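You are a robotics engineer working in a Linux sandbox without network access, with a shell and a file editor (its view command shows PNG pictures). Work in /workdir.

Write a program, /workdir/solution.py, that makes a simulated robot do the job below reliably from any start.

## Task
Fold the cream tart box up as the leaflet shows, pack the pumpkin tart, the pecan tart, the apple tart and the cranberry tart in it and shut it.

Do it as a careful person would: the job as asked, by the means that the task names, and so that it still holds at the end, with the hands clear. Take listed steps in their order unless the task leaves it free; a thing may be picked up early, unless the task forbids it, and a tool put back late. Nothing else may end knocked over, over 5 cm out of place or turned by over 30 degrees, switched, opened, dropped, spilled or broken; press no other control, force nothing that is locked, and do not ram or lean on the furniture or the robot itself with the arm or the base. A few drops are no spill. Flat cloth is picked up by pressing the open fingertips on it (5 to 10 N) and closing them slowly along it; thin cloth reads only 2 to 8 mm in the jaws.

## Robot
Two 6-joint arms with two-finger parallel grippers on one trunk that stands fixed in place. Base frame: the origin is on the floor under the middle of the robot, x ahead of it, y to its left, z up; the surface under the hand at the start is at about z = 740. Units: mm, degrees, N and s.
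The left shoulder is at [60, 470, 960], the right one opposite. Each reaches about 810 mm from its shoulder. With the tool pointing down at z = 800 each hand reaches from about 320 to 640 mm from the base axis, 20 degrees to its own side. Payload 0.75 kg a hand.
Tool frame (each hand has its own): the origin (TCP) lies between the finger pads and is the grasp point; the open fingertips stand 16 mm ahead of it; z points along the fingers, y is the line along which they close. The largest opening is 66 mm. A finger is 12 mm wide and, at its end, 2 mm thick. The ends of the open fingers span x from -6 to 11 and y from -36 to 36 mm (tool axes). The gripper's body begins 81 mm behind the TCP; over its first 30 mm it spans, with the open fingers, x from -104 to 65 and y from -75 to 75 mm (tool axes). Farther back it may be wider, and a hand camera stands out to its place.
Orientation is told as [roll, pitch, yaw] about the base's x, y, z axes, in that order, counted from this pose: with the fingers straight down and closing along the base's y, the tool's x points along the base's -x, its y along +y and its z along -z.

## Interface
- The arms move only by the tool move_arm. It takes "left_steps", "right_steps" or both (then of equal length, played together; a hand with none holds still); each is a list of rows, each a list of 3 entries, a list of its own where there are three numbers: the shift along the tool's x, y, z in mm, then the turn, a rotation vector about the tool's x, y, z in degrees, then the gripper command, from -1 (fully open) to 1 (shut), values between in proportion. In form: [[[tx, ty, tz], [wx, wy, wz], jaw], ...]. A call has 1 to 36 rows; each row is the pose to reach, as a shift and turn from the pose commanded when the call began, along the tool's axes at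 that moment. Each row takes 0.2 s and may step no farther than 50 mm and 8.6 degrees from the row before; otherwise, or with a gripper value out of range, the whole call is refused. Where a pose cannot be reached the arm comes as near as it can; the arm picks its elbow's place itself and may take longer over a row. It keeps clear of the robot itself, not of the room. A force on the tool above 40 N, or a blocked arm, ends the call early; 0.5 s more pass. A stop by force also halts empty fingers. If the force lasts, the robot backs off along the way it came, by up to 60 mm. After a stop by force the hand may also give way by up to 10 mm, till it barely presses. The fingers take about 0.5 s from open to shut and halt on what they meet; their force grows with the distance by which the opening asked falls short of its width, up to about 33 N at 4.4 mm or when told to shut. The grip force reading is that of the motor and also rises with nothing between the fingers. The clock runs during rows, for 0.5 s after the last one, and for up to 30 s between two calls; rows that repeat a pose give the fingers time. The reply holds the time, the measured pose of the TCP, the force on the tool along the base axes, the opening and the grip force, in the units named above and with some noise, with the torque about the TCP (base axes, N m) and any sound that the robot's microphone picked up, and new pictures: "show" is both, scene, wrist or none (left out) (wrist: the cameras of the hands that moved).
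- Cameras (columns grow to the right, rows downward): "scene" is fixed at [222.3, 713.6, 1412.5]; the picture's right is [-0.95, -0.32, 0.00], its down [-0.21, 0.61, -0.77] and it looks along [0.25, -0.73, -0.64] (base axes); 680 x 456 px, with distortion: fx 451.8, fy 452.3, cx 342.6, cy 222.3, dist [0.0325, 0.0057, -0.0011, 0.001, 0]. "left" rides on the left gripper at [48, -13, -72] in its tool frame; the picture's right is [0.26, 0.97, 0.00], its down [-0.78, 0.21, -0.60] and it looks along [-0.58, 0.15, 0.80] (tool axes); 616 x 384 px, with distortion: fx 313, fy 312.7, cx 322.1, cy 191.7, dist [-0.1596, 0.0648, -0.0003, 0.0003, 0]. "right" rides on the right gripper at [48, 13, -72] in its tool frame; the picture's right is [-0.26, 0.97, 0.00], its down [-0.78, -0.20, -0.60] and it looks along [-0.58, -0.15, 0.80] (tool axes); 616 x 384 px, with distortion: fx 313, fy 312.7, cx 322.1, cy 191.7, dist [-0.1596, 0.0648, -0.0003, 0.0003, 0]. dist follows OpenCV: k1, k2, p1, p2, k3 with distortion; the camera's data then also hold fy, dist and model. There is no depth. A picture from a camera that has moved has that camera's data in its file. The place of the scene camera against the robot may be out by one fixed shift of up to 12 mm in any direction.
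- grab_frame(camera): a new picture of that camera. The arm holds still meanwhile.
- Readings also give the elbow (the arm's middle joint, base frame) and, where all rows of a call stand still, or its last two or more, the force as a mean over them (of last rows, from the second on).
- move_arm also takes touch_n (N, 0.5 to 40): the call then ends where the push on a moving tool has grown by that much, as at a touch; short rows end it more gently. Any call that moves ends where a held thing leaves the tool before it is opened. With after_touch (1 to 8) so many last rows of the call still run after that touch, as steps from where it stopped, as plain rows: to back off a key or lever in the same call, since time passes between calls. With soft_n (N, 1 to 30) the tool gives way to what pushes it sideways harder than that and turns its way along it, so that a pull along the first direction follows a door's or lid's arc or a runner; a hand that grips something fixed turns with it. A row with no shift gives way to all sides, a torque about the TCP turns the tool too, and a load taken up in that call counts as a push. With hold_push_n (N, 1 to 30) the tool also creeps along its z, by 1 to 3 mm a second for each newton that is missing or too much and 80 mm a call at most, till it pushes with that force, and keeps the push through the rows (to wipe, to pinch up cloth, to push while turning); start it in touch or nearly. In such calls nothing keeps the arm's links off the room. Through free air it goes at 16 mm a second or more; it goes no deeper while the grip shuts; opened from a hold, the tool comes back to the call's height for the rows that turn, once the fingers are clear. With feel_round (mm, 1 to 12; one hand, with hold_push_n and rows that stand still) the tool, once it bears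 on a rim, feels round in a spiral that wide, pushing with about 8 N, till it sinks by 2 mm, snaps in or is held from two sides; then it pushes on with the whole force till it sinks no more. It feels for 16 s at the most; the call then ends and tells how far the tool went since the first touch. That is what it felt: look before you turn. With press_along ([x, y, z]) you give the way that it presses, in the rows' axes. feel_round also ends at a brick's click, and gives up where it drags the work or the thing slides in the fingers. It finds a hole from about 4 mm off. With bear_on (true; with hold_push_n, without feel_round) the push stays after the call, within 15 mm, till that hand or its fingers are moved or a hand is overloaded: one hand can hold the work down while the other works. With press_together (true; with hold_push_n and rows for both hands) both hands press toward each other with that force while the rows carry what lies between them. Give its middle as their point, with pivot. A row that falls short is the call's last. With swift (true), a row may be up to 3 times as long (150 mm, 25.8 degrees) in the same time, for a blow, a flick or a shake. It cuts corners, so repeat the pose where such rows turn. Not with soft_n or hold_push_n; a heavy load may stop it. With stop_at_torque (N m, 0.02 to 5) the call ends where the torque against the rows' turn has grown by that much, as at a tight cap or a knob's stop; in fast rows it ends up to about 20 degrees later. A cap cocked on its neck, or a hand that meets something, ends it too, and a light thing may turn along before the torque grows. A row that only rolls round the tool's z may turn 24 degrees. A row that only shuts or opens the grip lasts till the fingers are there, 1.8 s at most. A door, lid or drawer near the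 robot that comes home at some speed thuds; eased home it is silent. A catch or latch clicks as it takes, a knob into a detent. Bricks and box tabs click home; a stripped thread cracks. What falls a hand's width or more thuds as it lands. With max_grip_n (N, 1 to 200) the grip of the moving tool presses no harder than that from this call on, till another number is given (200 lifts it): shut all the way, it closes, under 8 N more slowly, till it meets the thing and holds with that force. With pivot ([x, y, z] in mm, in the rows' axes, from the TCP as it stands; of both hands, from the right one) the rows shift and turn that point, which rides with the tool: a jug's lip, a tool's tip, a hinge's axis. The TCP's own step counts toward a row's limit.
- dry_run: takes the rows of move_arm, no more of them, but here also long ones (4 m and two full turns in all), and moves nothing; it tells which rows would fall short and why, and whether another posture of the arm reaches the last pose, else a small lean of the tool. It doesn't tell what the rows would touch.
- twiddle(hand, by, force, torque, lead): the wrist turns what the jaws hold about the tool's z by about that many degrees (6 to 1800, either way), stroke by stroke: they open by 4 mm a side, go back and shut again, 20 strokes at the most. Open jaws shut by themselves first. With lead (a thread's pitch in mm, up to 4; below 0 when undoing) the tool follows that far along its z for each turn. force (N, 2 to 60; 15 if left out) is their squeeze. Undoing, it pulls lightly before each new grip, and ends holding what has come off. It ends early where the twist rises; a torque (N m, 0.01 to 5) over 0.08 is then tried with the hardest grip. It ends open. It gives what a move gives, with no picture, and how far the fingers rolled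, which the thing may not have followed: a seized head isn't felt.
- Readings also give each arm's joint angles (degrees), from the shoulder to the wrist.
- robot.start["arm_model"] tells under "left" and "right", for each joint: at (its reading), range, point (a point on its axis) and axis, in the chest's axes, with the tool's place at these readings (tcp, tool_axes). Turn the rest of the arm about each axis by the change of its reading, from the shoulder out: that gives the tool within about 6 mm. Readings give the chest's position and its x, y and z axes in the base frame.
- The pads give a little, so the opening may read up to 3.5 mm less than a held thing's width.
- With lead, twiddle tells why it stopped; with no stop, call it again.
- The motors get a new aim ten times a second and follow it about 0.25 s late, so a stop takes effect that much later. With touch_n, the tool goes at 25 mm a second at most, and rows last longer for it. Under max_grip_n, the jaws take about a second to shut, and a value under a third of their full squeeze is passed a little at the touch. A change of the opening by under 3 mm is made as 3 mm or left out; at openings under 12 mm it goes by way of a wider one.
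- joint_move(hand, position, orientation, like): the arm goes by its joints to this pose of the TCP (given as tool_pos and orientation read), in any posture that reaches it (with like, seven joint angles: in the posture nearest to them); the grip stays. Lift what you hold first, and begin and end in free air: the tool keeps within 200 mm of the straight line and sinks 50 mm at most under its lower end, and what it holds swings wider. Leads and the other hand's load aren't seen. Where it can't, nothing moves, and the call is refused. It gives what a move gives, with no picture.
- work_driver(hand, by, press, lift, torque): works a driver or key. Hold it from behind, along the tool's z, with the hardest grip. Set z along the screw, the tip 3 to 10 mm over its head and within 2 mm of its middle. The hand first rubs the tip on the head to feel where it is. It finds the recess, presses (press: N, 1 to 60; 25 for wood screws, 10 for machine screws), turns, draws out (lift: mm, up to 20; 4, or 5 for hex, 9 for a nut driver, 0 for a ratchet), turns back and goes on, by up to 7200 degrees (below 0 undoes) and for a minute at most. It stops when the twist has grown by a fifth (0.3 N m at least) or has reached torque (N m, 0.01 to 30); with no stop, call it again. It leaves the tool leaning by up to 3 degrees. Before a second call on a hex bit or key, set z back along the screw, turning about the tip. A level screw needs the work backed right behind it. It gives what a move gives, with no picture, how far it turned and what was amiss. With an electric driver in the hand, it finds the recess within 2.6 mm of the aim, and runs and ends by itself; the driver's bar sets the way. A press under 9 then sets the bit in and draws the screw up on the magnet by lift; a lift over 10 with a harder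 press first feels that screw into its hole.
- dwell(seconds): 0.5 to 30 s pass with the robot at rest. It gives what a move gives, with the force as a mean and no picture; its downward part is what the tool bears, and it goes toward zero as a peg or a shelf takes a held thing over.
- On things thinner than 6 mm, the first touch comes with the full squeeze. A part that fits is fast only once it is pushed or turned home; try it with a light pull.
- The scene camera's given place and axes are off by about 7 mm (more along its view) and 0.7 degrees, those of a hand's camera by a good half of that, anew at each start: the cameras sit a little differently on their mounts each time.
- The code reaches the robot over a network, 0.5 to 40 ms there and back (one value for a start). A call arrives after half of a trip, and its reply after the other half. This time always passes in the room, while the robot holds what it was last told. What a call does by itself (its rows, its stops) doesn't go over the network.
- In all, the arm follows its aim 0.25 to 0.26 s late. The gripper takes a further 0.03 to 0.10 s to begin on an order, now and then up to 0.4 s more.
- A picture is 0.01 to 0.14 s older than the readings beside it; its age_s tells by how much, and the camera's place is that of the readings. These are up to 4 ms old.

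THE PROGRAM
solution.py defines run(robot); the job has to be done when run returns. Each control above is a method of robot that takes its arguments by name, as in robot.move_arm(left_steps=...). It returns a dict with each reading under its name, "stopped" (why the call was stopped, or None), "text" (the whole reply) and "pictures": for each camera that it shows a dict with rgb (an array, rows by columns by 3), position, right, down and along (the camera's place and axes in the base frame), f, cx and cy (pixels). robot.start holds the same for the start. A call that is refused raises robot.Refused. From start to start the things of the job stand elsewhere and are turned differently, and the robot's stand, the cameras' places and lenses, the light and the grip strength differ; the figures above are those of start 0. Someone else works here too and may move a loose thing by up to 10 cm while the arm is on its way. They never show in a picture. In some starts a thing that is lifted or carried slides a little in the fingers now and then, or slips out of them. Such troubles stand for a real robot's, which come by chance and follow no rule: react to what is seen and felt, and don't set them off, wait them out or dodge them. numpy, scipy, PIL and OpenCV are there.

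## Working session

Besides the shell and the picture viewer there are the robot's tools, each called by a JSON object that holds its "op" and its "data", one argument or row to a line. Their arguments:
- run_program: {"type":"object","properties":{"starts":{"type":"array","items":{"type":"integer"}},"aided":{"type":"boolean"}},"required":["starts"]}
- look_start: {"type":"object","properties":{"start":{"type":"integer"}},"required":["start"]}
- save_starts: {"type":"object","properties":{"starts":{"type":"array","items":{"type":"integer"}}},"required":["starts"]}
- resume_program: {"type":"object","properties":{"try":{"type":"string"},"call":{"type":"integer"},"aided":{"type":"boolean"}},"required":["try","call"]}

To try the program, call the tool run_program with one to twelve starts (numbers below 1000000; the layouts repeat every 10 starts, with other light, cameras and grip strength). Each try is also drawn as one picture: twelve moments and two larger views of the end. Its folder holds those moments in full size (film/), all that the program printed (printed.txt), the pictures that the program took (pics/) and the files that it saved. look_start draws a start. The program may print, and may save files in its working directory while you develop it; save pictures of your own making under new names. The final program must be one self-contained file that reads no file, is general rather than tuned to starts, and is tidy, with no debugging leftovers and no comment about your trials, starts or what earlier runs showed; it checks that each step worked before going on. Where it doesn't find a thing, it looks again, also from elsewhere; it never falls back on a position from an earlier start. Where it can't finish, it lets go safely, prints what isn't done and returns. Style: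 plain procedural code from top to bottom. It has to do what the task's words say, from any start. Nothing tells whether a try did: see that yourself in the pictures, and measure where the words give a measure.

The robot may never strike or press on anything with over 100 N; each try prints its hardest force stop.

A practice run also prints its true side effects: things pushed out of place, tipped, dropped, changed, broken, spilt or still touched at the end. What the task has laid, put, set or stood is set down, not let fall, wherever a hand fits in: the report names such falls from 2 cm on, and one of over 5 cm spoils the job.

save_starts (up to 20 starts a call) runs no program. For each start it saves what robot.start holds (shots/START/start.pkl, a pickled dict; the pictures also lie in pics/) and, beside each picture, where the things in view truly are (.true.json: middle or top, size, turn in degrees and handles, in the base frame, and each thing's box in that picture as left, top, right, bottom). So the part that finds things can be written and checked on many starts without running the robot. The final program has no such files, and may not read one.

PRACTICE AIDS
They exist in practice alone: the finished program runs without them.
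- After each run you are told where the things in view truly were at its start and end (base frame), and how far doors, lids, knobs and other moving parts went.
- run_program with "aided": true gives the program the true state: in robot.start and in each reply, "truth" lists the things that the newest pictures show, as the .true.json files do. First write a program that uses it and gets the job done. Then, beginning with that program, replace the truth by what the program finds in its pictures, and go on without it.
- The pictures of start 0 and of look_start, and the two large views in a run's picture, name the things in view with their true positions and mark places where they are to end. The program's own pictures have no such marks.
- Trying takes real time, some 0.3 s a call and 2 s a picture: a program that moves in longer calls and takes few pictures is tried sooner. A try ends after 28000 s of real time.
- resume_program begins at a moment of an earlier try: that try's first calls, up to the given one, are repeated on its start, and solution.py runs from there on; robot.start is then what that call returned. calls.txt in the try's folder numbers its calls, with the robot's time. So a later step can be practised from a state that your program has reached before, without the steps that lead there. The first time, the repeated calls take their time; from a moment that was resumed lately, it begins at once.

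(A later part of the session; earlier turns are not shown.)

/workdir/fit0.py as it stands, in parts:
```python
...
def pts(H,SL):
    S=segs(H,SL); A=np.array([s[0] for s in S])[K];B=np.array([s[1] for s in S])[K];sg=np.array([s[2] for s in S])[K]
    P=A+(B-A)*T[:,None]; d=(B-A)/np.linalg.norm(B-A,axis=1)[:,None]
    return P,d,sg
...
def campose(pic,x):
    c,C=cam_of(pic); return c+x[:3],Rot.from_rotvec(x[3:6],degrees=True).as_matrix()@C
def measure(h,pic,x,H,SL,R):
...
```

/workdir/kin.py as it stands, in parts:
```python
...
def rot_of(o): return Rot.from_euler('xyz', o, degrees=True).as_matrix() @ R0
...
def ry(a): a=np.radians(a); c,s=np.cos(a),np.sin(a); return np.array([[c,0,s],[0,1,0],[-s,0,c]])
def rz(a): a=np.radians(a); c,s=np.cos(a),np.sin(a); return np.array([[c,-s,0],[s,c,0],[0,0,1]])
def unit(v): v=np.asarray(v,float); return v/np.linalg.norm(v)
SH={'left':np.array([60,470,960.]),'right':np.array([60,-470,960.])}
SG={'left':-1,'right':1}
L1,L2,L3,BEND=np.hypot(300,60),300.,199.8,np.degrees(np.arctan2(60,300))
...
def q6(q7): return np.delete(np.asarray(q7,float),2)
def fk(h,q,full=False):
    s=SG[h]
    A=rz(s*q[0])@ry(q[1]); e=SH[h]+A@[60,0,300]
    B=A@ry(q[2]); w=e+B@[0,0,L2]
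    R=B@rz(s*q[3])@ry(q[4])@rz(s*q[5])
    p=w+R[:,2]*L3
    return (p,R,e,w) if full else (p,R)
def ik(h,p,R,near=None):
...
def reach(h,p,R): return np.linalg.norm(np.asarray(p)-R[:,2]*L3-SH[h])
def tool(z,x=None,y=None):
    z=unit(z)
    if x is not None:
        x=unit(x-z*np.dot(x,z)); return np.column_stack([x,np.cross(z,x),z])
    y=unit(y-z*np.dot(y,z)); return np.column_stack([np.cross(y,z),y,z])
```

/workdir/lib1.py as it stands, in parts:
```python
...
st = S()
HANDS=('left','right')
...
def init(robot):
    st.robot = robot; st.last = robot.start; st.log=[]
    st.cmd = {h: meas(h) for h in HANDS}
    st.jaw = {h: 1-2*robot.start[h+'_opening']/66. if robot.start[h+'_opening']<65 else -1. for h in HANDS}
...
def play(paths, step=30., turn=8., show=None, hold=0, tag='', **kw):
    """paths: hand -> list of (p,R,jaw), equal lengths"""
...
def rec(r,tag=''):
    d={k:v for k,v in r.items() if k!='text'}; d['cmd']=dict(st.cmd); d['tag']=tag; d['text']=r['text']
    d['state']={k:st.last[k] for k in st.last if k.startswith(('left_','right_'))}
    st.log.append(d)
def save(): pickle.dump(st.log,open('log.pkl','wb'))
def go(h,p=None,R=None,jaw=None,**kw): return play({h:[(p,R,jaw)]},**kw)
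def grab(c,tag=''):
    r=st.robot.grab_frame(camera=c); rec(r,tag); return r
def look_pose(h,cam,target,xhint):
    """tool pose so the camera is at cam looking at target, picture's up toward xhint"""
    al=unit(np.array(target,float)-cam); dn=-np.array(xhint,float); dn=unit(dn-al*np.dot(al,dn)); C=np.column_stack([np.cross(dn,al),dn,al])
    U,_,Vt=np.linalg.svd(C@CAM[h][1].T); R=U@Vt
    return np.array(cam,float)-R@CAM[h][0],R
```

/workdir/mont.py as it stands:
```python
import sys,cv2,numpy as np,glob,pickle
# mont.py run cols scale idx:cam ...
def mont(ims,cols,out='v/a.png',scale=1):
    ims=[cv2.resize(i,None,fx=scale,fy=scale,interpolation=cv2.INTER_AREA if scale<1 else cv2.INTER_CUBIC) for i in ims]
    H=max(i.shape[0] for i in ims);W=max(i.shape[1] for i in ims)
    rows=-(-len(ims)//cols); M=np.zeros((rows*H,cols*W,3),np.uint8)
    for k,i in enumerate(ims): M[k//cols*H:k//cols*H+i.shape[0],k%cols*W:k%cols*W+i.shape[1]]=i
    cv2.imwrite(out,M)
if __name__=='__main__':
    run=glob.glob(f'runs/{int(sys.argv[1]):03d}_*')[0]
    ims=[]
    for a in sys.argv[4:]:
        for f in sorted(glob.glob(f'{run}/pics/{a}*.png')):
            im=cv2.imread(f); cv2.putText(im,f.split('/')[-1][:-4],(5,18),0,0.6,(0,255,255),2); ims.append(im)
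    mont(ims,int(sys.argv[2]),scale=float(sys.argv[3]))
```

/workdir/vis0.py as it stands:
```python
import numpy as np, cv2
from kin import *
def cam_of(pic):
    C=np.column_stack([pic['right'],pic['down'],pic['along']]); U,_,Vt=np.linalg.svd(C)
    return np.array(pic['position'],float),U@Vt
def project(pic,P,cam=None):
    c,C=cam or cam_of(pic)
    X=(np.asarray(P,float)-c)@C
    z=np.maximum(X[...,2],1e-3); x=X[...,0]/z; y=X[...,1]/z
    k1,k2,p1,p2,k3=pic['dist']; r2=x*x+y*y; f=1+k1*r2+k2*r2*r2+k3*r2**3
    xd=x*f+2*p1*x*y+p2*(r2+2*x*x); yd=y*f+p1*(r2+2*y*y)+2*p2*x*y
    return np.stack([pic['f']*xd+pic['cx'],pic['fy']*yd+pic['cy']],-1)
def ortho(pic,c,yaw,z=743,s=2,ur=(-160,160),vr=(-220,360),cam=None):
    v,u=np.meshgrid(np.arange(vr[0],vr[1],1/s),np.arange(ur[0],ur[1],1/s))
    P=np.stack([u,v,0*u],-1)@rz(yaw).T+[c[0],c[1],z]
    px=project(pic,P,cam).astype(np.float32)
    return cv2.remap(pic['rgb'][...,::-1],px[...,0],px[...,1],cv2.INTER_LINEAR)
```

View /workdir/v/a.png

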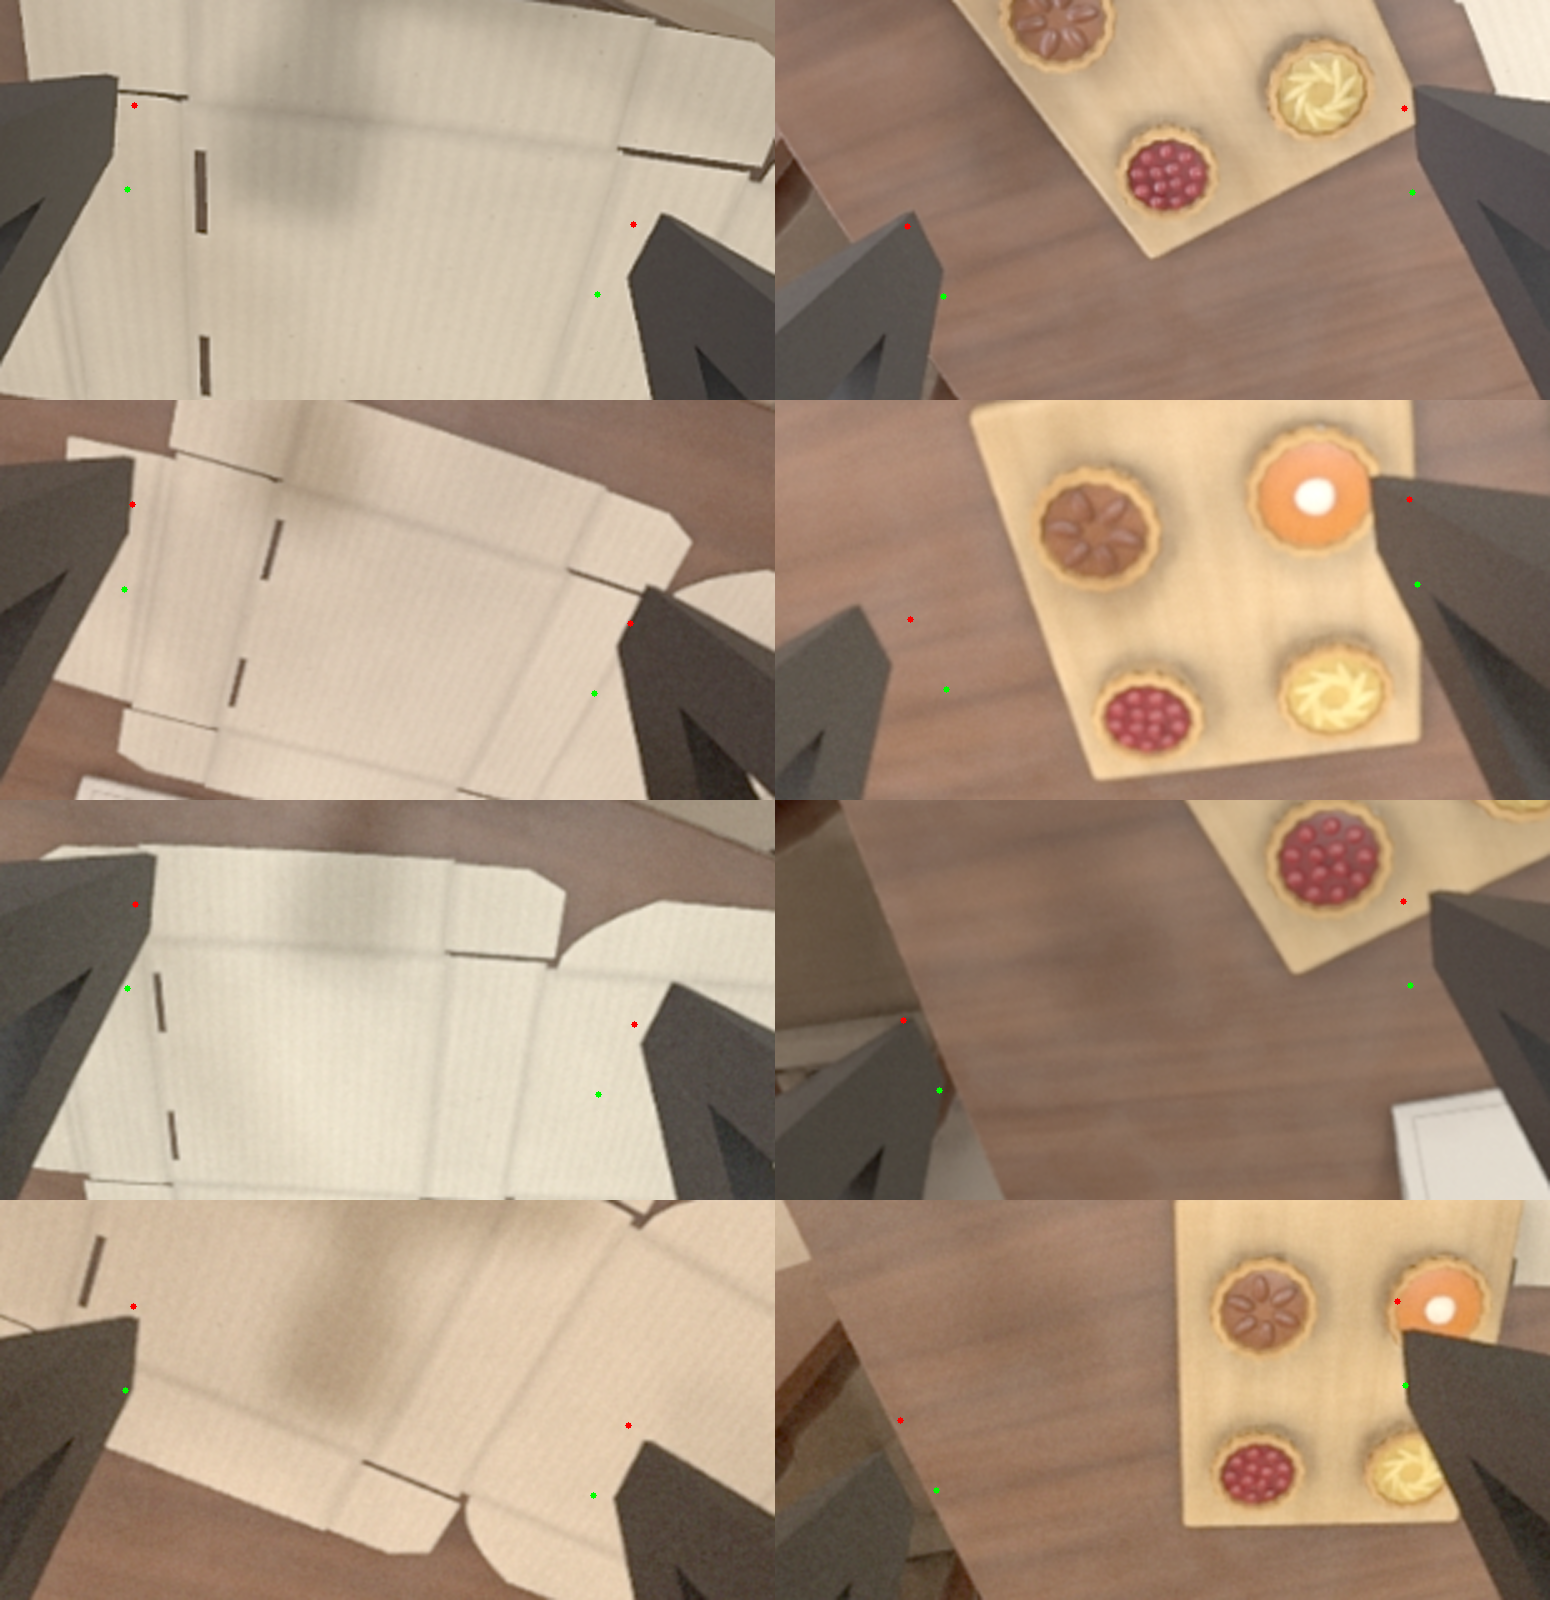

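```bash
cd /workdir; cat > solution.py <<'EOF'
import sys; sys.path.insert(0,'/workdir')
from lib1 import *
def run(robot):
    sys.stdout=open('out.txt','w')
    init(robot); rec(robot.start,'start')
    C=np.array([425,19,743.])
    # gripper photos
    z=unit([0.35,-1,0]); P=np.array([420,10,850.])
    go('left',[330,120,930],tool([0.3,-.7,-.7],x=np.array([0,0,-1.])))
    go('left',P,tool(z,x=np.array([0,0,-1.])))
    t=P-z*50
    p,R=look_pose('right',t+[-10,-30,230],t,[-.5,-1,0]); print(reach('right',p,R),ik('right',p,R)); go('right',p,R,show='both',tag='grip')
    x0=np.array([0,0,-1.])
    for a,j in ((0,1),(90,1),(90,-1),(-90,-1),(-170,-1)):
        for b in np.linspace(0,a,3)[1:]: go('left',P,tool(z,x=x0)@rz(b),j,hold=2)
        grab('right','grip'); 
        go('left',P,tool(z,x=x0)@rz(a/2));go('left',P,tool(z,x=x0))
    play({'left':[([330,220,950],rot_of([0,0,0]),-1)],'right':[([330,-250,950],rot_of([0,0,0]),-1)]})
    rng=np.random.default_rng(0)
    U=rz(13)[:,0];V=rz(13)[:,1]
    for h in HANDS:
        n=0
        while n<22:
            t=C+rng.uniform(-50,50)*U+(rng.uniform(-50,220) if h=='left' else rng.uniform(-120,20))*V
            cam=t+rng.uniform(190,300)*unit([rng.uniform(-.8,.3),rng.uniform(-.8,.8),1])
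            d=unit(np.r_[t[:2]-SH[h][:2],0])
            p,R=look_pose(h,cam,t,-rz(rng.uniform(-140,140))@d)
            q=ik(h,p,R)
            if q is None or reach(h,p,R)>595 or q[4]>118 or q[4]<20 or abs(q[5])>150 or abs(q[3])>100 or q[1]>66 or p[2]<830 or R[2,2]>-.4 or p[0]<300: continue
            q0=ik(h,*st.cmd[h]); path=[fk(h,q0+(q-q0)*s)+(-1,) for s in np.linspace(0,1,7)[1:]]
            if min(a[0][2] for a in path)<800: continue
            play({h:path},show='wrist',tag='cal'); n+=1
        q0=ik(h,*st.cmd[h]); q=ik(h,[330,260*-SG[h],950],rot_of([0,0,0]))
        play({h:[fk(h,q0+(q-q0)*s)+(-1,) for s in np.linspace(0,1,7)[1:]]})
    save()
EOF
```

```text
(no output)
```

{"op": "run_program", "data": {
  "starts": [0]
}}

```text
start 0: the program ran to its end; ended at 212 s after 75 calls; force stops 0; side effects: none; picture: runs/006_start0/film.png
truly, at the start (base frame, mm): cream tart box middle [425.0, 19.0, 741.0], turned 13.0 degrees; pumpkin tart middle [360.0, -273.0, 762.0], turned -77.0 degrees; cream tart box inside top [424.0, 21.0, 743.0], turned 13.0 degrees; pecan tart middle [379.0, -356.0, 762.0], turned -37.0 degrees; apple tart middle [454.0, -252.0, 762.0], turned 3.0 degrees; cranberry tart middle [472.0, -335.0, 762.0], turned 43.0 degrees; cream tart box left side middle [321.0, -5.0, 741.0], turned to 0.0 degrees (shut 90.0, open 0.0); cream tart box left front ear middle [345.0, -110.0, 741.0], turned to -0.0 degrees (shut 90.0, open 0.0); cream tart box left back ear middle [296.0, 99.0, 741.0], turned to 0.0 degrees (shut 90.0, open 0.0); cream tart box front wall middle [449.0, -85.0, 741.0], turned to -0.0 degrees (shut 90.0, open 0.0); cream tart box back wall middle [400.0, 124.0, 741.0], turned to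 -0.0 degrees (shut 90.0, open 0.0); cream tart box wall top middle [456.0, -113.0, 741.0], turned to -0.0 degrees (shut 90.0, open 0.0); cream tart box inner wall middle [463.0, -141.0, 741.0], turned to -0.0 degrees (shut 90.0, open 0.0); cream tart box left lid wing middle [282.0, 204.0, 741.0], turned to 0.0 degrees (shut 90.0, open 0.0); serving board middle [416.0, -304.0, 746.0], turned -77.0 degrees; cream tart box right side middle [529.0, 44.0, 741.0], turned to -0.0 degrees (shut 90.0, open 0.0)
truly, at the end (base frame, mm): cream tart box middle [411.0, 8.0, 742.0], turned 13.0 degrees; pumpkin tart middle [360.0, -273.0, 762.0], turned -77.0 degrees; cream tart box inside top [411.0, 10.0, 743.0], turned 13.0 degrees; pecan tart middle [379.0, -356.0, 762.0], turned -37.0 degrees; apple tart middle [454.0, -252.0, 762.0], turned 3.0 degrees; cranberry tart middle [472.0, -335.0, 762.0], turned 43.0 degrees; cream tart box lid middle [364.0, 212.0, 741.0], turned to -0.0 degrees (shut 90.0, open 0.0); cream tart box lid flap middle [341.0, 307.0, 741.0], turned to -0.0 degrees (shut 90.0, open 0.0); serving board middle [416.0, -304.0, 746.0], turned -77.0 degrees; cream tart box left lid wing middle [269.0, 193.0, 742.0], turned to 0.0 degrees (shut 90.0, open 0.0); cream tart box right lid wing middle [457.0, 237.0, 742.0], turned to 0.0 degrees (shut 90.0, open 0.0); cream tart box left front ear middle [332.0, -121.0, 742.0], turned to 0.0 degrees (shut 90.0, open 0.0); cream tart box back wall middle [387.0, 112.0, 741.0], turned to 0.0 degrees (shut 90.0, open 0.0); cream tart box inner wall middle [449.0, -152.0, 741.0], turned to 0.0 degrees (shut 90.0, open 0.0); cream tart box wall top middle [443.0, -125.0, 741.0], turned to 0.0 degrees (shut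 90.0, open 0.0); cream tart box left back ear middle [283.0, 87.0, 742.0], turned to 0.0 degrees (shut 90.0, open 0.0)
truly, parts that move: cream tart box left side turns from 90 (shut) to 0 (open) degrees: 0 at the start, 0 to 0 on the way, 0 at the end; cream tart box left front ear turns from 90 (shut) to 0 (open) degrees: -0 at the start, -0 to -0 on the way, 0 at the end; cream tart box left back ear turns from 90 (shut) to 0 (open) degrees: 0 at the start, 0 to 0 on the way, 0 at the end; cream tart box front wall turns from 90 (shut) to 0 (open) degrees: -0 at the start, -0 to -0 on the way, -0 at the end; cream tart box back wall turns from 90 (shut) to 0 (open) degrees: -0 at the start, -0 to -0 on the way, 0 at the end; cream tart box wall top turns from 90 (shut) to 0 (open) degrees: -0 at the start, -0 to -0 on the way, 0 at the end; cream tart box inner wall turns from 90 (shut) to 0 (open) degrees: -0 at the start, -0 to -0 on the way, 0 at the end; cream tart box left lid wing turns from 90 (shut) to 0 (open) degrees: 0 at the start, 0 to 0 on the way, 0 at the end
```

```bash
cd /workdir; cat runs/006_start0/out.txt; python3 -c "
import cv2,pickle,numpy as np
from mont import mont
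L=pickle.load(open('runs/006_start0/log.pkl','rb'))
print([(i,d['tag'],list(d['pictures'])) for i,d in enumerate(L) if d['pictures']][:10])
mont([(255*(d['pictures']['right']['rgb'][...,::-1]/255.)**.6).astype(np.uint8) for d in L if d['tag']=='grip'],2,scale=1.3)"
```

```text
733.5127544177933 None
UNREACHABLE grip right [7, 8, 9, 10, 11] 733.5127544177933
  !! grip None ['right hand out of reach, approached as far as the arm can: row 8 (row 8: joint 5 at its end (1 is at the shoulder); short by 20.0 mm and 5.0 degrees)']
  !!  None ['left hand out of reach, approached as far as the arm can: row 2 (row 2: joint 6 at its end (1 is at the shoulder); short by 1.0 mm and 5.0 degrees)']
  !!  None ['left hand out of reach, approached as far as the arm can: row 1 (row 1: joint 6 at its end (1 is at the shoulder); short by 2.0 mm and 7.0 degrees)']
  !!  None ['left hand out of reach, approached as far as the arm can: row 1 (row 1: joint 6 at its end (1 is at the shoulder); short by 2.0 mm and 7.0 degrees)']
  !!  None ['left hand out of reach, approached as far as the arm can: row 2 (row 2: joint 6 at its end (1 is at the shoulder); short by 1.0 mm and 6.0 degrees)']
  !!  None ['left hand out of reach, approached as far as the arm can: row 1 (row 1: joint 6 at its end (1 is at the shoulder); short by 1.0 mm and 7.0 degrees)']
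  !!  None ['left hand out of reach, approached as far as the arm can: row 1 (row 1: joint 6 at its end (1 is at the shoulder); short by 2.0 mm and 7.0 degrees)']
  !!  None ["left hand out of reach, approached as far as the arm can: row 8 (row 8: the arm can't take that pose from this posture; short by 17.0 mm and 7.0 degrees)"]
[(0, 'start', ['scene', 'right', 'left']), (3, 'grip', ['scene', 'right']), (6, 'grip', ['right']), (11, 'grip', ['right']), (16, 'grip', ['right']), (21, 'grip', ['right']), (26, 'grip', ['right']), (30, 'cal', ['left']), (31, 'cal', ['left']), (32, 'cal', ['left'])]
```

View /workdir/v/a.png

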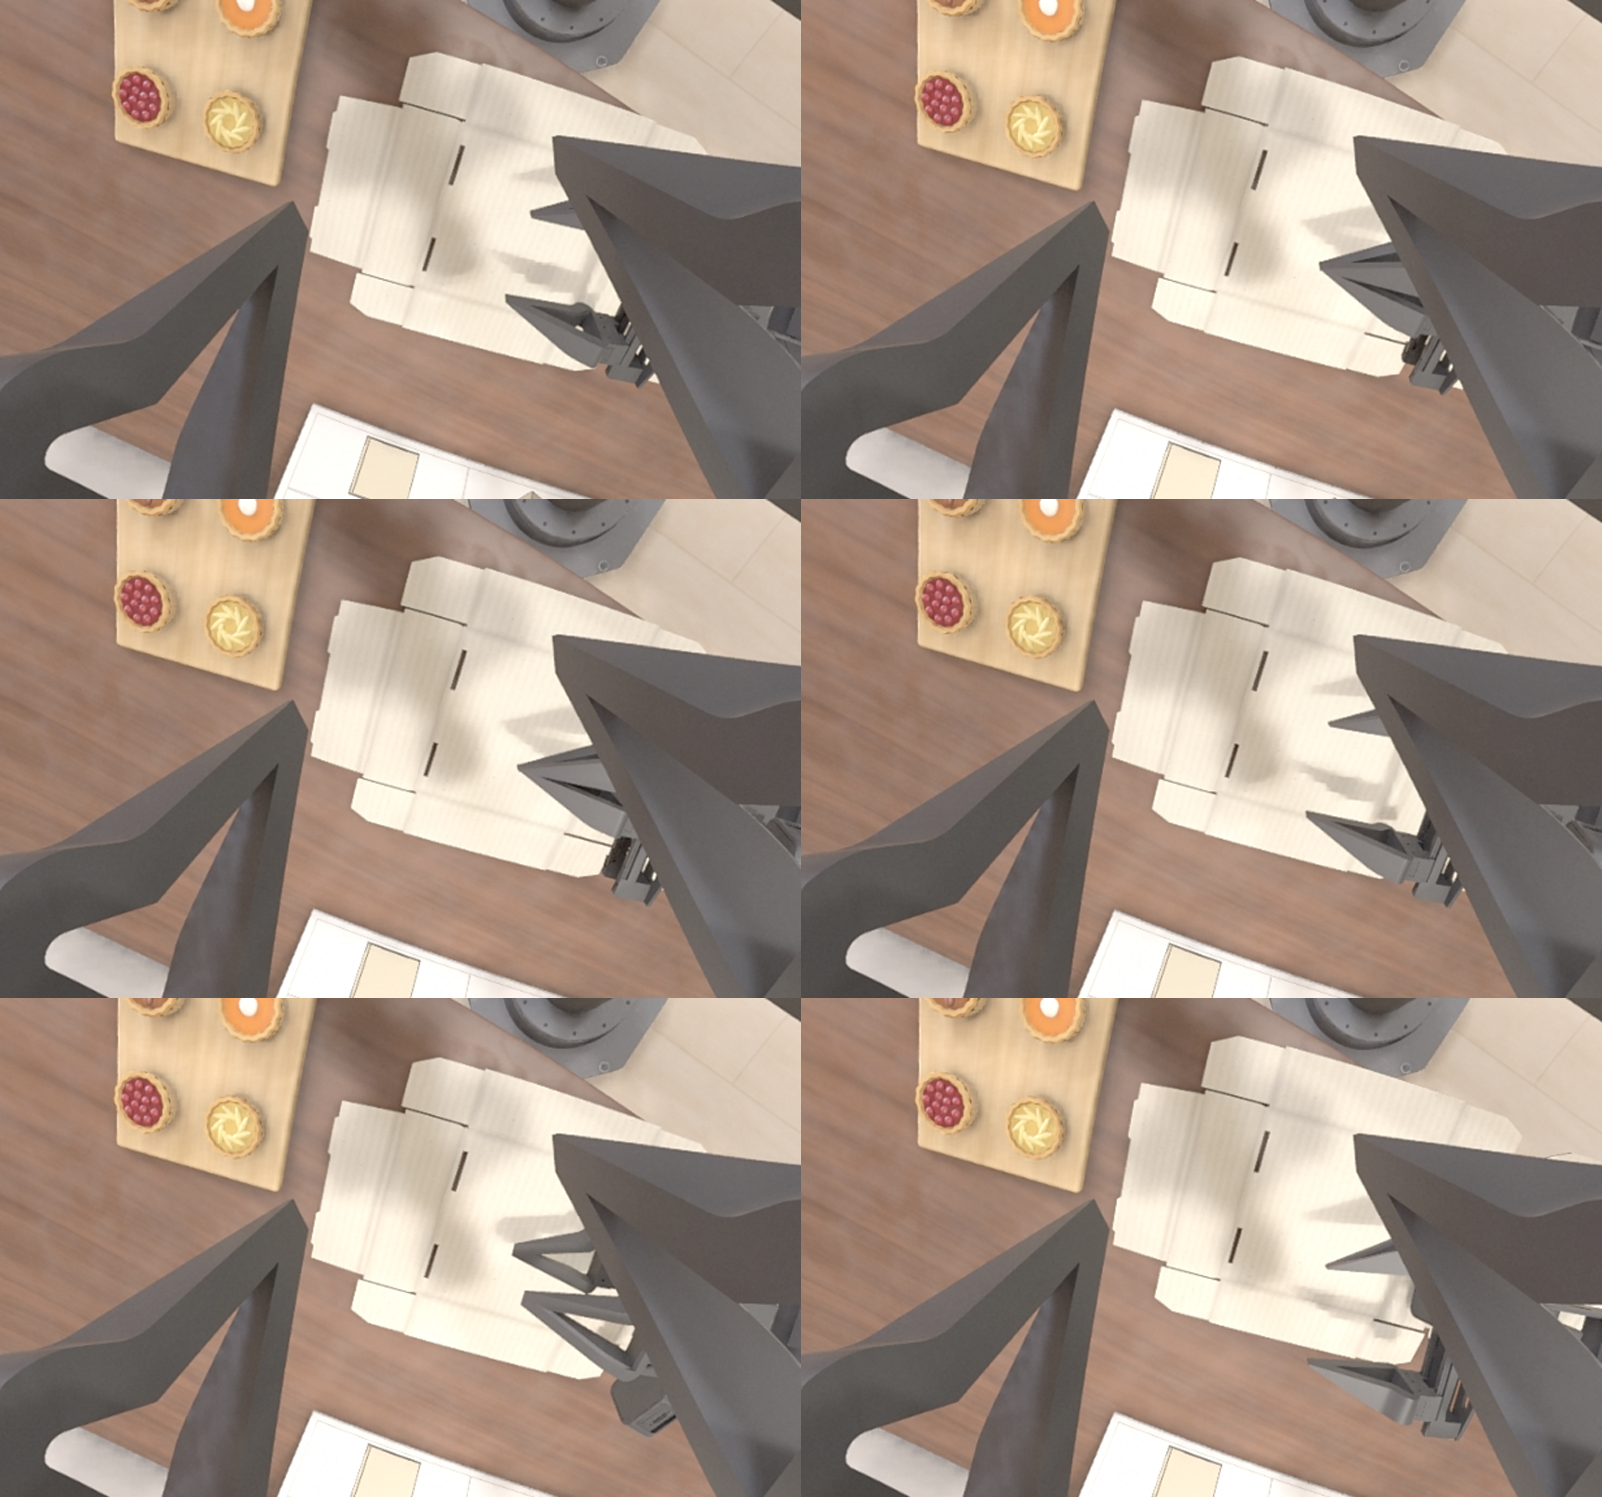

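```bash
cd /workdir; cat > fit1.py <<'EOF'
import cv2,pickle,numpy as np,re
src=open('fit0.py').read().split("V=[(list")[0]
exec(src)
V0,xs0,H,SL=pickle.load(open('fit0.pkl','rb'))
SL=np.array([(27,-76.3),(27,-71.9),(63,-71.9),(63,-76.3)])
L=pickle.load(open('runs/006_start0/log.pkl','rb'))
def W(P): return np.c_[P,0*P[:,0]]@rz(13.2).T+[411,8.3,743]
V=[(list(d['pictures'])[0],list(d['pictures'].values())[0],d) for d in L if d['tag']=='cal']
out=[]
np.set_printoptions(suppress=True,precision=1,linewidth=150)
for h,pic,d in V:
    R_=rot_of(d[h+'_orientation'])
    x=np.r_[[-7,-6,-12] if h=='left' else [-7,5,-2],R_@([-.3,-1.7,-5.4] if h=='left' else [.4,-2.7,4.2])]; x0=x.copy()
    for R in (24,16,10,6,3,3):
        ok,e,n=measure(h,pic,x,H,SL,R); Pw=W(pts(H,SL)[0])[ok]
        f=lambda x:np.r_[((project(pic,Pw,campose(pic,x))-e[ok])*n[ok]).sum(1),(x-x0)[:3]*.05,(x-x0)[3:]*.2]
        r=least_squares(f,x,loss='cauchy',f_scale=R/5,max_nfev=10); x=r.x
    res=np.abs(r.fun[:-6])
    print(h,ok.sum(),np.median(res).round(2),x[:3],R_.T@x[3:],q6(d[h+'_joint angles']),np.array(d[h+'_tool_pos'])-d['cmd'][h][0])
    if np.median(res)<.3: out.append((h,{k:v for k,v in pic.items() if k!='rgb'},{k:v for k,v in d.items() if k!='pictures'},campose(pic,x),Pw[res<1],e[ok][res<1],n[ok][res<1]))
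pickle.dump(out,open('fit1.pkl','wb'))
EOF
python3 fit1.py 2>&1 | grep -v Warn
cat > solution.py <<'EOF'
import sys; sys.path.insert(0,'/workdir')
from lib1 import *
from vis0 import cam_of
def jgo(h,q,**kw):
    q0=ik(h,*st.cmd[h]); n=int(np.abs(q-q0).max()/6)+1
    return play({h:[fk(h,q0+(q-q0)*s)+(None,) for s in np.linspace(0,1,n+1)[1:]]},**kw)
def run(robot):
    sys.stdout=open('out.txt','w')
    init(robot); rec(robot.start,'start')
    c,C=cam_of(robot.start['pictures']['scene'])
    z=-C[:,0]; t=c+C[:,2]*400
    P=t+z*70
    R=tool(z,x=C[:,2]); q=ik('left',P,R); print(P,q)
    for a in (-90,0,90,):
        R=tool(z,x=C[:,2])@rz(a); q=ik('left',P,R); print(q)
        jgo('left',q)
        go('left',jaw=-1,hold=2,show='scene',tag='grip')
        go('left',jaw=1,hold=2,show='scene',tag='grip')
    save()
EOF
python3 -c "
from lib1 import *
from vis0 import cam_of
s=pickle.load(open('shots/0/start.pkl','rb'))
c,C=cam_of(s['pictures']['scene']);z=-C[:,0]; t=c+C[:,2]*400
for a in (-90,0,90,180): print(t+z*70,ik('left',t+z*70,tool(z,x=C[:,2])@rz(a)))
"
```

```text
left 250 0.04 [ -4.1 -10.8  -8.5] [ 0.2 -1.9 -5.5] [49.4 32.4 75.1  4.6 67.2 -5. ] [ 2.2 -0.9 11.6]
left 309 0.03 [ -7.6  -6.  -13.1] [-0.4 -1.3 -5.5] [ 62.1  13.1 105.5 -31.6  82.6 -25.5] [ 2.3 -3.   2.3]
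left 240 0.0 [ 0.2 -6.  -9.3] [ 1.9 -1.4 -5.2] [35.4 28.7 78.3 30.1 73.7 45.2] [-1.4  0.6  9.4]
left 159 0.02 [ -9.9  -2.8 -11.4] [-1.4 -0.3 -5.5] [ 53.7  24.1  86.4 -28.4  92.  -74.3] [ 1.6 -2.6  0.1]
left 207 0.0 [ 3.   0.3 -7.3] [ 2.5 -1.1 -5.2] [ 28.3  11.3 120.6  47.1  34.4  57.9] [ 0.8 -3.4  3.6]
left 216 0.01 [ -5.2  -6.9 -12.7] [ 0.6 -1.8 -5.5] [51.5 59.1 33.3 -3.6 99.8  5.2] [ 1.5 -3.7 10.3]
left 214 0.01 [-1.  -8.9 -8.1] [-0.2 -2.  -5.3] [ 28.6  29.5  92.9  30.8  68.6 -11.9] [ 0.9 -1.7  0.6]
left 265 0.02 [ -8.9  -5.5 -10.3] [-1.3 -0.4 -5.3] [ 48.7  19.3 107.8 -49.1  32.3 -64.9] [ 2.1 -0.8  1.2]
left 96 0.03 [ -0.9  -2.9 -11.6] [ 2.2 -1.3 -5.3] [26.9 31.7 91.2 33.4 75.  51.9] [ 1.8 -3.9  8.7]
left 175 0.02 [ 1.8 -3.8 -4.6] [ 2.5  0.3 -5.4] [ 50.2   3.6 118.2   4.5  41.2  95.4] [ 2.5 -2.6  3.8]
left 154 0.01 [ -8.8  -3.7 -10.5] [-1.4 -0.  -5.3] [ 54.4  36.8  78.9 -36.   54.5 -77.1] [ 3.  -1.  11.2]
left 146 0.01 [ -6.5  -3.6 -13.7] [-0.3 -1.3 -5.3] [ 63.8  28.6 106.4 -62.3  62.3 -24.3] [ 3.8 -4.1  0.6]
left 389 0.24 [-8.2 -4.6 -5.8] [-1.5  1.4 -5.1] [  35.3    9.8  113.2  -14.3   24.9 -111.7] [ 0.6 -0.2  3.4]
left 264 0.01 [ 0.6 -6.5 -8.9] [ 2.  -1.3 -5.3] [42.7 32.6 71.9 26.2 72.8 51.2] [ 2.3 -0.4  9. ]
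left 96 0.03 [ 0.3 -0.1 -9.3] [ 2.8 -0.3 -5.1] [ 36.7  24.2 102.6  47.3  46.3  77.9] [ 1.4 -3.5  2.1]
left 144 0.02 [-11.1  -0.3 -13.2] [-1.2 -0.9 -5.7] [ 48.3  53.8  54.2 -24.9 111.8 -55.8] [ 2.5 -3.4  8.8]
left 323 0.24 [ -7.3  -6.3 -11.1] [-0.5 -1.2 -5.3] [ 57.3   1.9 129.7 -53.9  50.  -29.3] [ 3.  -1.6  4. ]
left 189 0.02 [ -0.8  -0.9 -11.9] [ 1.3 -1.9 -4.9] [  7.6  25.3 125.3  88.6  61.6  19.2] [-0.2 -4.1 10.4]
left 223 0.01 [ -3.2  -6.1 -11.1] [ 1.8 -1.7 -5.2] [22.6 45.2 76.5 52.2 87.6 33.1] [ 2.  -2.4 10.4]
left 208 0.01 [ -0.7  -4.6 -10.1] [ 2.  -1.6 -5.2] [25.9 41.5 77.9 43.3 74.1 41.3] [ 2.3 -2.1 -0.2]
left 265 0.03 [ -6.5  -4.9 -14. ] [-0.1 -1.4 -5.4] [ 67.7  27.  100.5 -50.5  68.1 -17. ] [ 2.5 -2.2  1.8]
left 250 0.0 [ 0.4 -2.8 -4.8] [ 2.2  0.9 -5.3] [ 62.2  42.3  65.  -16.7  55.3 114.9] [ 1.9 -1.  11.8]
right 333 0.01 [-8.1  4.8 -0. ] [ 2.1 -1.8  4.3] [ 49.7  32.9  85.8 -22.3  45.3 -58.1] [ 2.1 -1.2 12. ]
right 300 0.03 [-8.4  5.9 -1.6] [ 0.  -2.9  4.3] [ 64.9  37.7  73.  -30.3  76.5  -9.4] [-0.  -1.8  8.8]
right 340 0.0 [-4.5  6.1 -1.6] [-1.4 -2.   4. ] [ 28.5  57.2  37.5  46.2 109.9  39.1] [ 2.1 -3.3  7.1]
right 364 0.02 [-6.2  7.3 -0.2] [-1.6 -2.2  4.2] [55.9 31.  73.8 -3.3 82.  26.3] [ 1.  -1.4 -2.1]
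right 409 0.02 [-5.6  5.6 -1. ] [ 0.3 -2.6  4.1] [33.3 45.4 61.3 37.8 93.2 -7.8] [ 0.8 -1.8  7.5]
right 201 0.01 [-9.6  3.  -3.7] [ 1.3 -2.4  4.6] [ 55.1  22.5 116.4 -93.8  36.7 -32.1] [ 1.5 -3.4  0.8]
right 324 0.0 [-6.5  3.2  1.3] [2.6 0.2 4.2] [  43.3   29.6   84.4  -13.4   59.4 -103.3] [-0.7 -1.8  9. ]
right 283 0.01 [-1.2  4.1  1.1] [-1.2 -1.9  4.2] [38.5 33.5 84.9 54.2 57.1 27.2] [ 1.1  0.3 12.2]
right 311 0.01 [-2.1  3.2 -0.8] [-1.  -2.2  4.1] [29.8 27.4 98.7 65.8 63.8 21.2] [ 1.3 -0.  -0.8]
right 246 0.02 [-4.5  6.6  6. ] [-2.3 -0.2  4.4] [57.8 38.  75.8  6.6 47.6 71.9] [-1.6 -2.2  7. ]
right 371 0.02 [-4.3  6.3  1.2] [-1.2 -2.4  4.1] [46.8 26.4 85.8 30.1 66.4 23.7] [ 0.7  0.6 -3.1]
right 315 0.02 [-5.   6.3 -0.3] [-1.1 -2.3  4.2] [35.6 46.  52.3 30.7 94.2 22.7] [ 1.6 -1.9  8. ]
right 307 0.01 [-9.4  3.2  1.2] [ 2.6 -0.   4.7] [ 71.9  39.1  80.8 -67.   60.5 -97.1] [ 1.6 -3.6 -4.4]
right 341 0.01 [-8.6  3.4  0.5] [ 2.6 -0.4  4.4] [ 53.7  19.3 101.8 -50.4  32.7 -87.2] [ 1.1 -1.6 -0.1]
right 274 0.01 [-7.9  5.9 -1.5] [ 0.2 -2.8  4.2] [ 66.7  43.6  62.1 -27.7  85.5 -13.8] [ 1.8 -2.4  8.6]
right 272 0.01 [-8.5  5.2 -1.1] [ 1.7 -2.2  4.5] [ 58.4  21.  105.8 -45.1  48.6 -47.4] [ 1.  -0.1  0.6]
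right 295 0.0 [-3.1  4.5 -1.4] [-1.4 -2.   4.1] [23.7 55.5 52.2 61.7 92.  40.2] [-0.3 -1.7  7.4]
right 283 0.01 [-3.6  5.3  0.8] [-0.5 -2.4  4.2] [37.6 34.  88.5 40.3 58.9  7.4] [ 0.1 -1.8 -2.2]
right 380 0.24 [-8.7  5.2 -1.4] [ 1.2 -2.6  4.3] [ 63.1  26.3  90.8 -29.4  61.8 -35. ] [ 1.6 -0.3 -2.1]
right 329 0.01 [-4.5  5.4 -1. ] [-0.5 -2.5  4.1] [27.1 54.5 57.2 51.2 91.   9.9] [ 1.  -0.4  7.9]
right 277 0.0 [-4.8  5.7 -0.7] [ 0.2 -2.5  4.1] [24.  37.9 72.1 34.8 84.2 -8.6] [ 0.2 -1.1 -2.3]
right 240 0.02 [-9.6  4.6 -2.5] [ 1.2 -2.5  4.5] [ 67.6  30.4  97.9 -52.2  54.3 -32.5] [ 1.  -2.6 -1.4]
[ 387.85800047  445.16869745 1156.69698146] [  32.77811413  -35.04447186  141.17985445 -102.41587765   53.38475696
 -109.49720188]
[ 387.85800047  445.16869745 1156.69698146] [  32.77811413  -35.04447186  141.17985445 -102.41587765   53.38475696
  160.50279812]
[ 387.85800047  445.16869745 1156.69698146] [  32.77811413  -35.04447186  141.17985445 -102.41587765   53.38475696
   70.50279812]
[ 387.85800047  445.16869745 1156.69698146] [  32.77811413  -35.04447186  141.17985445 -102.41587765   53.38475696
  -19.49720188]
```

```bash
cd /workdir; cat > fit2.py <<'EOF'
import pickle,numpy as np
from vis0 import *
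from scipy.optimize import least_squares
np.set_printoptions(suppress=True,precision=2,linewidth=170)
D=pickle.load(open('fit1.pkl','rb'))
def frames(h,q):
    s=SG[h]; A0=rz(s*q[0]); A=A0@ry(q[1]); e=SH[h]+A@[60,0,300]; B=A@ry(q[2]); w=e+B@[0,0,L2]
    B2=B@rz(s*q[3]); B3=B2@ry(q[4]); R=B3@rz(s*q[5])
    ax=np.array([[0,0,s],A0[:,1],A0[:,1],s*B[:,2],B2[:,1],s*R[:,2]]); pt=np.array([SH[h],SH[h],e,w,w,w])
    return ax,pt,e,w,R
def grav(h,q):
    ax,pt,e,w,R=frames(h,q); g=np.array([0,0,-9.81e-3])
    ms=[((SH[h]+e)/2+(e-SH[h])*.15,.8,2),((e+w)/2,.75,3),(w+R@[-8,0,80],.8,6)]
    return np.array([sum(np.dot(ax[j],np.cross(c-pt[j],m*g)) for c,m,k in ms if j<k) for j in range(6)])
for h in ('left','right'):
    X=[d for d in D if d[0]==h]
    Q=[q6(d[2][h+'_joint angles']) for d in X]
    # refine q from pose readings
    def model(z,d,q,mode):
        pic=d[1]; p0,R0_=fk(h,q); c,C=cam_of(pic)
        lc=R0_.T@(c-p0); LC=R0_.T@C
        dq=z[:6].copy(); G=grav(h,q)
        if mode>=1: dq=dq+z[15:21]*G
        if mode>=2: dq=dq+z[21:27]*np.tanh(G/.05)
        if mode>=3: dq=dq+z[27:33]*np.sign(ik(h,*d[2]['cmd'][h])-q)
        p,R=fk(h,q+dq)
        return p+R@(lc+z[6:9])+z[12:15],R@Rot.from_rotvec(z[9:12],degrees=True).as_matrix()@LC
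    for mode in (0,1,2,3):
        def f(z):
            r=[]
            for d,q in zip(X,Q):
                c,C=model(z,d,q,mode); c2,C2=d[3]
                r+=[c-c2,Rot.from_matrix(C@C2.T).as_rotvec(degrees=True)*4]
            return np.r_[np.concatenate(r),z[:9]*.02,z[9:12]*.5,z[12:15]*[.3,.3,1],z[15:]*.1]
        r=least_squares(f,np.zeros(33),loss='soft_l1'); e=r.fun[:len(X)*6].reshape(-1,6)
        print(h,mode,'rms',np.sqrt((e**2).mean(0)),'\n  dq',r.x[:6],'cam',r.x[6:12],'base',r.x[12:15],'flex',r.x[15:21],'lash',r.x[21:27],r.x[27:33])
    E=np.array([q-ik(h,*d[2]['cmd'][h]) for d,q in zip(X,Q)]); print(E[:12])
EOF
python3 fit2.py
```

```text
left 0 rms [0.51 0.59 0.7  0.35 0.51 0.3 ] 
  dq [-0.3   0.51 -0.59 -0.22 -1.99  5.39] cam [-3.97  0.96  5.96  0.44  0.25  0.22] base [-11.48  -0.34  -0.51] flex [0. 0. 0. 0. 0. 0.] lash [0. 0. 0. 0. 0. 0.] [0. 0. 0. 0. 0. 0.]
left 1 rms [0.47 0.62 0.66 0.37 0.42 0.29] 
  dq [-0.31  0.46 -0.97 -0.23 -2.06  5.37] cam [-3.98  0.95  5.92  0.44  0.29  0.21] base [-11.4   -0.62  -0.46] flex [-0.   -0.    0.16  0.1  -0.01 -0.11] lash [0. 0. 0. 0. 0. 0.] [0. 0. 0. 0. 0. 0.]
left 2 rms [0.46 0.63 0.66 0.37 0.42 0.3 ] 
  dq [-0.31  0.44 -0.93 -0.23 -2.06  5.37] cam [-3.97  0.95  5.92  0.44  0.29  0.21] base [-11.4   -0.61  -0.46] flex [-0.   -0.    0.16  0.04 -0.02  0.09] lash [-0.    0.02 -0.04  0.02  0.   -0.01] [0. 0. 0. 0. 0. 0.]
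left 3 rms [0.44 0.63 0.65 0.37 0.42 0.28] 
  dq [-0.3   0.41 -0.93 -0.24 -1.99  5.37] cam [-3.98  0.95  5.89  0.44  0.29  0.19] base [-11.37  -0.56  -0.43] flex [ 0.    0.    0.16  0.05 -0.01  0.08] lash [-0.    0.02 -0.04  0.01  0.01  0.  ] [-0.01 -0.02 -0.01 -0.03  0.08 -0.02]
[[-0.2  -1.11 -0.29  0.27  0.08 -0.06]
 [-0.18  0.07 -0.85  0.03  0.03  0.28]
 [ 0.06 -1.09  0.02 -0.12  0.51 -0.1 ]
 [-0.1   0.53 -0.99  0.17  0.17  0.53]
 [-0.05  0.08 -0.67  0.84  0.83 -1.27]
 [ 0.11  0.12 -2.19  0.08  1.16  0.17]
 [ 0.11  0.43 -0.84 -0.02  0.54  0.13]
 [-0.02  0.27 -0.49 -0.15  0.17  0.79]
 [ 0.2  -0.9  -0.44  0.38  0.08 -0.67]
 [-0.18  0.15 -0.87  0.32  0.38 -0.14]
 [-0.19 -0.82 -0.7   0.19  0.48 -0.  ]
 [-0.24  0.66 -1.41  0.29  0.04 -0.75]]
right 0 rms [0.43 0.34 0.75 0.33 0.71 0.27] 
  dq [ 0.21  0.   -0.21  0.17 -2.29  4.14] cam [ 0.31 -1.48 -0.25 -0.01 -0.25  0.22] base [-7.45 -1.01  0.22] flex [0. 0. 0. 0. 0. 0.] lash [0. 0. 0. 0. 0. 0.] [0. 0. 0. 0. 0. 0.]
right 1 rms [0.41 0.35 0.71 0.21 0.48 0.25] 
  dq [ 0.17 -0.29  0.08  0.25 -2.32  4.04] cam [ 0.33 -1.52  0.03 -0.   -0.12  0.22] base [-7.54 -0.72  0.16] flex [ 0.    0.03 -0.08  0.59  0.34  3.16] lash [0. 0. 0. 0. 0. 0.] [0. 0. 0. 0. 0. 0.]
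right 2 rms [0.41 0.36 0.7  0.23 0.47 0.25] 
  dq [ 0.17 -0.28  0.09  0.24 -2.31  4.04] cam [ 0.31 -1.51  0.06 -0.01 -0.12  0.22] base [-7.57 -0.76  0.13] flex [ 0.    0.03 -0.08  0.46  0.5  -0.13] lash [-0.   -0.01  0.    0.04 -0.03  0.21] [0. 0. 0. 0. 0. 0.]
right 3 rms [0.36 0.34 0.66 0.24 0.45 0.26] 
  dq [ 0.15 -0.15  0.21  0.28 -2.34  4.02] cam [ 0.35 -1.49  0.    0.   -0.1   0.21] base [-7.6  -0.57  0.11] flex [ 0.    0.01 -0.11  0.57  0.45 -0.07] lash [-0.   -0.01  0.01  0.03 -0.02  0.19] [ 0.    0.01 -0.03 -0.07  0.01 -0.  ]
[[-0.22 -1.27 -0.08  0.11  0.46  0.28]
 [-0.01 -1.39  0.89 -0.44 -0.26  0.24]
 [-0.4  -1.62  1.41 -0.55 -0.64 -0.94]
 [-0.11  0.48 -0.22 -0.08  0.25  0.45]
 [-0.07 -1.4   0.79 -0.52 -0.45  0.21]
 [-0.15  0.01 -0.05  0.35  0.7   0.19]
 [-0.02 -1.51  0.98 -0.41 -0.53  0.37]
 [-0.04 -1.29 -0.23 -0.41  0.29 -0.15]
 [ 0.02  0.18 -0.02  0.08 -0.43 -0.04]
 [ 0.03 -1.24  1.17  0.12 -0.47  0.05]
 [ 0.23  0.16  0.25 -0.55 -1.02  0.37]
 [-0.27 -1.44  1.02 -0.1  -0.65 -0.18]]
```

{"op": "run_program", "data": {
  "starts": [0]
}}

```text
start 0: the program ran to its end; ended at 31 s after 11 calls; force stops 0; side effects: none; picture: runs/007_start0/film.png
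truly, at the start (base frame, mm): cream tart box middle [425.0, 19.0, 741.0], turned 13.0 degrees; pumpkin tart middle [360.0, -273.0, 762.0], turned -77.0 degrees; cream tart box inside top [424.0, 21.0, 743.0], turned 13.0 degrees; pecan tart middle [379.0, -356.0, 762.0], turned -37.0 degrees; apple tart middle [454.0, -252.0, 762.0], turned 3.0 degrees; cranberry tart middle [472.0, -335.0, 762.0], turned 43.0 degrees; cream tart box left side middle [321.0, -5.0, 741.0], turned to 0.0 degrees (shut 90.0, open 0.0); cream tart box left front ear middle [345.0, -110.0, 741.0], turned to -0.0 degrees (shut 90.0, open 0.0); cream tart box left back ear middle [296.0, 99.0, 741.0], turned to 0.0 degrees (shut 90.0, open 0.0); cream tart box front wall middle [449.0, -85.0, 741.0], turned to -0.0 degrees (shut 90.0, open 0.0); cream tart box back wall middle [400.0, 124.0, 741.0], turned to -0.0 degrees (shut 90.0, open 0.0); cream tart box wall top middle [456.0, -113.0, 741.0], turned to -0.0 degrees (shut 90.0, open 0.0); cream tart box inner wall middle [463.0, -141.0, 741.0], turned to -0.0 degrees (shut 90.0, open 0.0); cream tart box left lid wing middle [282.0, 204.0, 741.0], turned to 0.0 degrees (shut 90.0, open 0.0); serving board middle [416.0, -304.0, 746.0], turned -77.0 degrees; cream tart box right side middle [529.0, 44.0, 741.0], turned to -0.0 degrees (shut 90.0, open 0.0)
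truly, at the end (base frame, mm): cream tart box middle [425.0, 19.0, 741.0], turned 13.0 degrees; pumpkin tart middle [360.0, -273.0, 762.0], turned -77.0 degrees; cream tart box inside top [424.0, 21.0, 743.0], turned 13.0 degrees; pecan tart middle [379.0, -356.0, 762.0], turned -37.0 degrees; apple tart middle [454.0, -252.0, 762.0], turned 3.0 degrees; cranberry tart middle [472.0, -335.0, 762.0], turned 43.0 degrees; serving board middle [416.0, -304.0, 746.0], turned -77.0 degrees; cream tart box left front ear middle [345.0, -110.0, 741.0], turned to -0.0 degrees (shut 90.0, open 0.0); cream tart box inner wall middle [463.0, -141.0, 741.0], turned to -0.0 degrees (shut 90.0, open 0.0); cream tart box wall top middle [456.0, -113.0, 741.0], turned to -0.0 degrees (shut 90.0, open 0.0); cream tart box front wall middle [449.0, -85.0, 741.0], turned to -0.0 degrees (shut 90.0, open 0.0); cream tart box left side middle [321.0, -5.0, 741.0], turned to 0.0 degrees (shut 90.0, open 0.0); cream tart box lid flap middle [355.0, 318.0, 741.0], turned to 0.0 degrees (shut 90.0, open 0.0); cream tart box right front ear middle [554.0, -61.0, 741.0], turned to -0.0 degrees (shut 90.0, open 0.0)
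truly, parts that move: cream tart box left side turns from 90 (shut) to 0 (open) degrees: 0 at the start, 0 to 0 on the way, 0 at the end; cream tart box left front ear turns from 90 (shut) to 0 (open) degrees: -0 at the start, -0 to -0 on the way, -0 at the end; cream tart box left back ear turns from 90 (shut) to 0 (open) degrees: 0 at the start, 0 to 0 on the way, 0 at the end; cream tart box front wall turns from 90 (shut) to 0 (open) degrees: -0 at the start, -0 to -0 on the way, -0 at the end; cream tart box back wall turns from 90 (shut) to 0 (open) degrees: -0 at the start, -0 to -0 on the way, -0 at the end; cream tart box wall top turns from 90 (shut) to 0 (open) degrees: -0 at the start, -0 to -0 on the way, -0 at the end; cream tart box inner wall turns from 90 (shut) to 0 (open) degrees: -0 at the start, -0 to -0 on the way, -0 at the end; cream tart box left lid wing turns from 90 (shut) to 0 (open) degrees: 0 at the start, 0 to 0 on the way, 0 at the end
```

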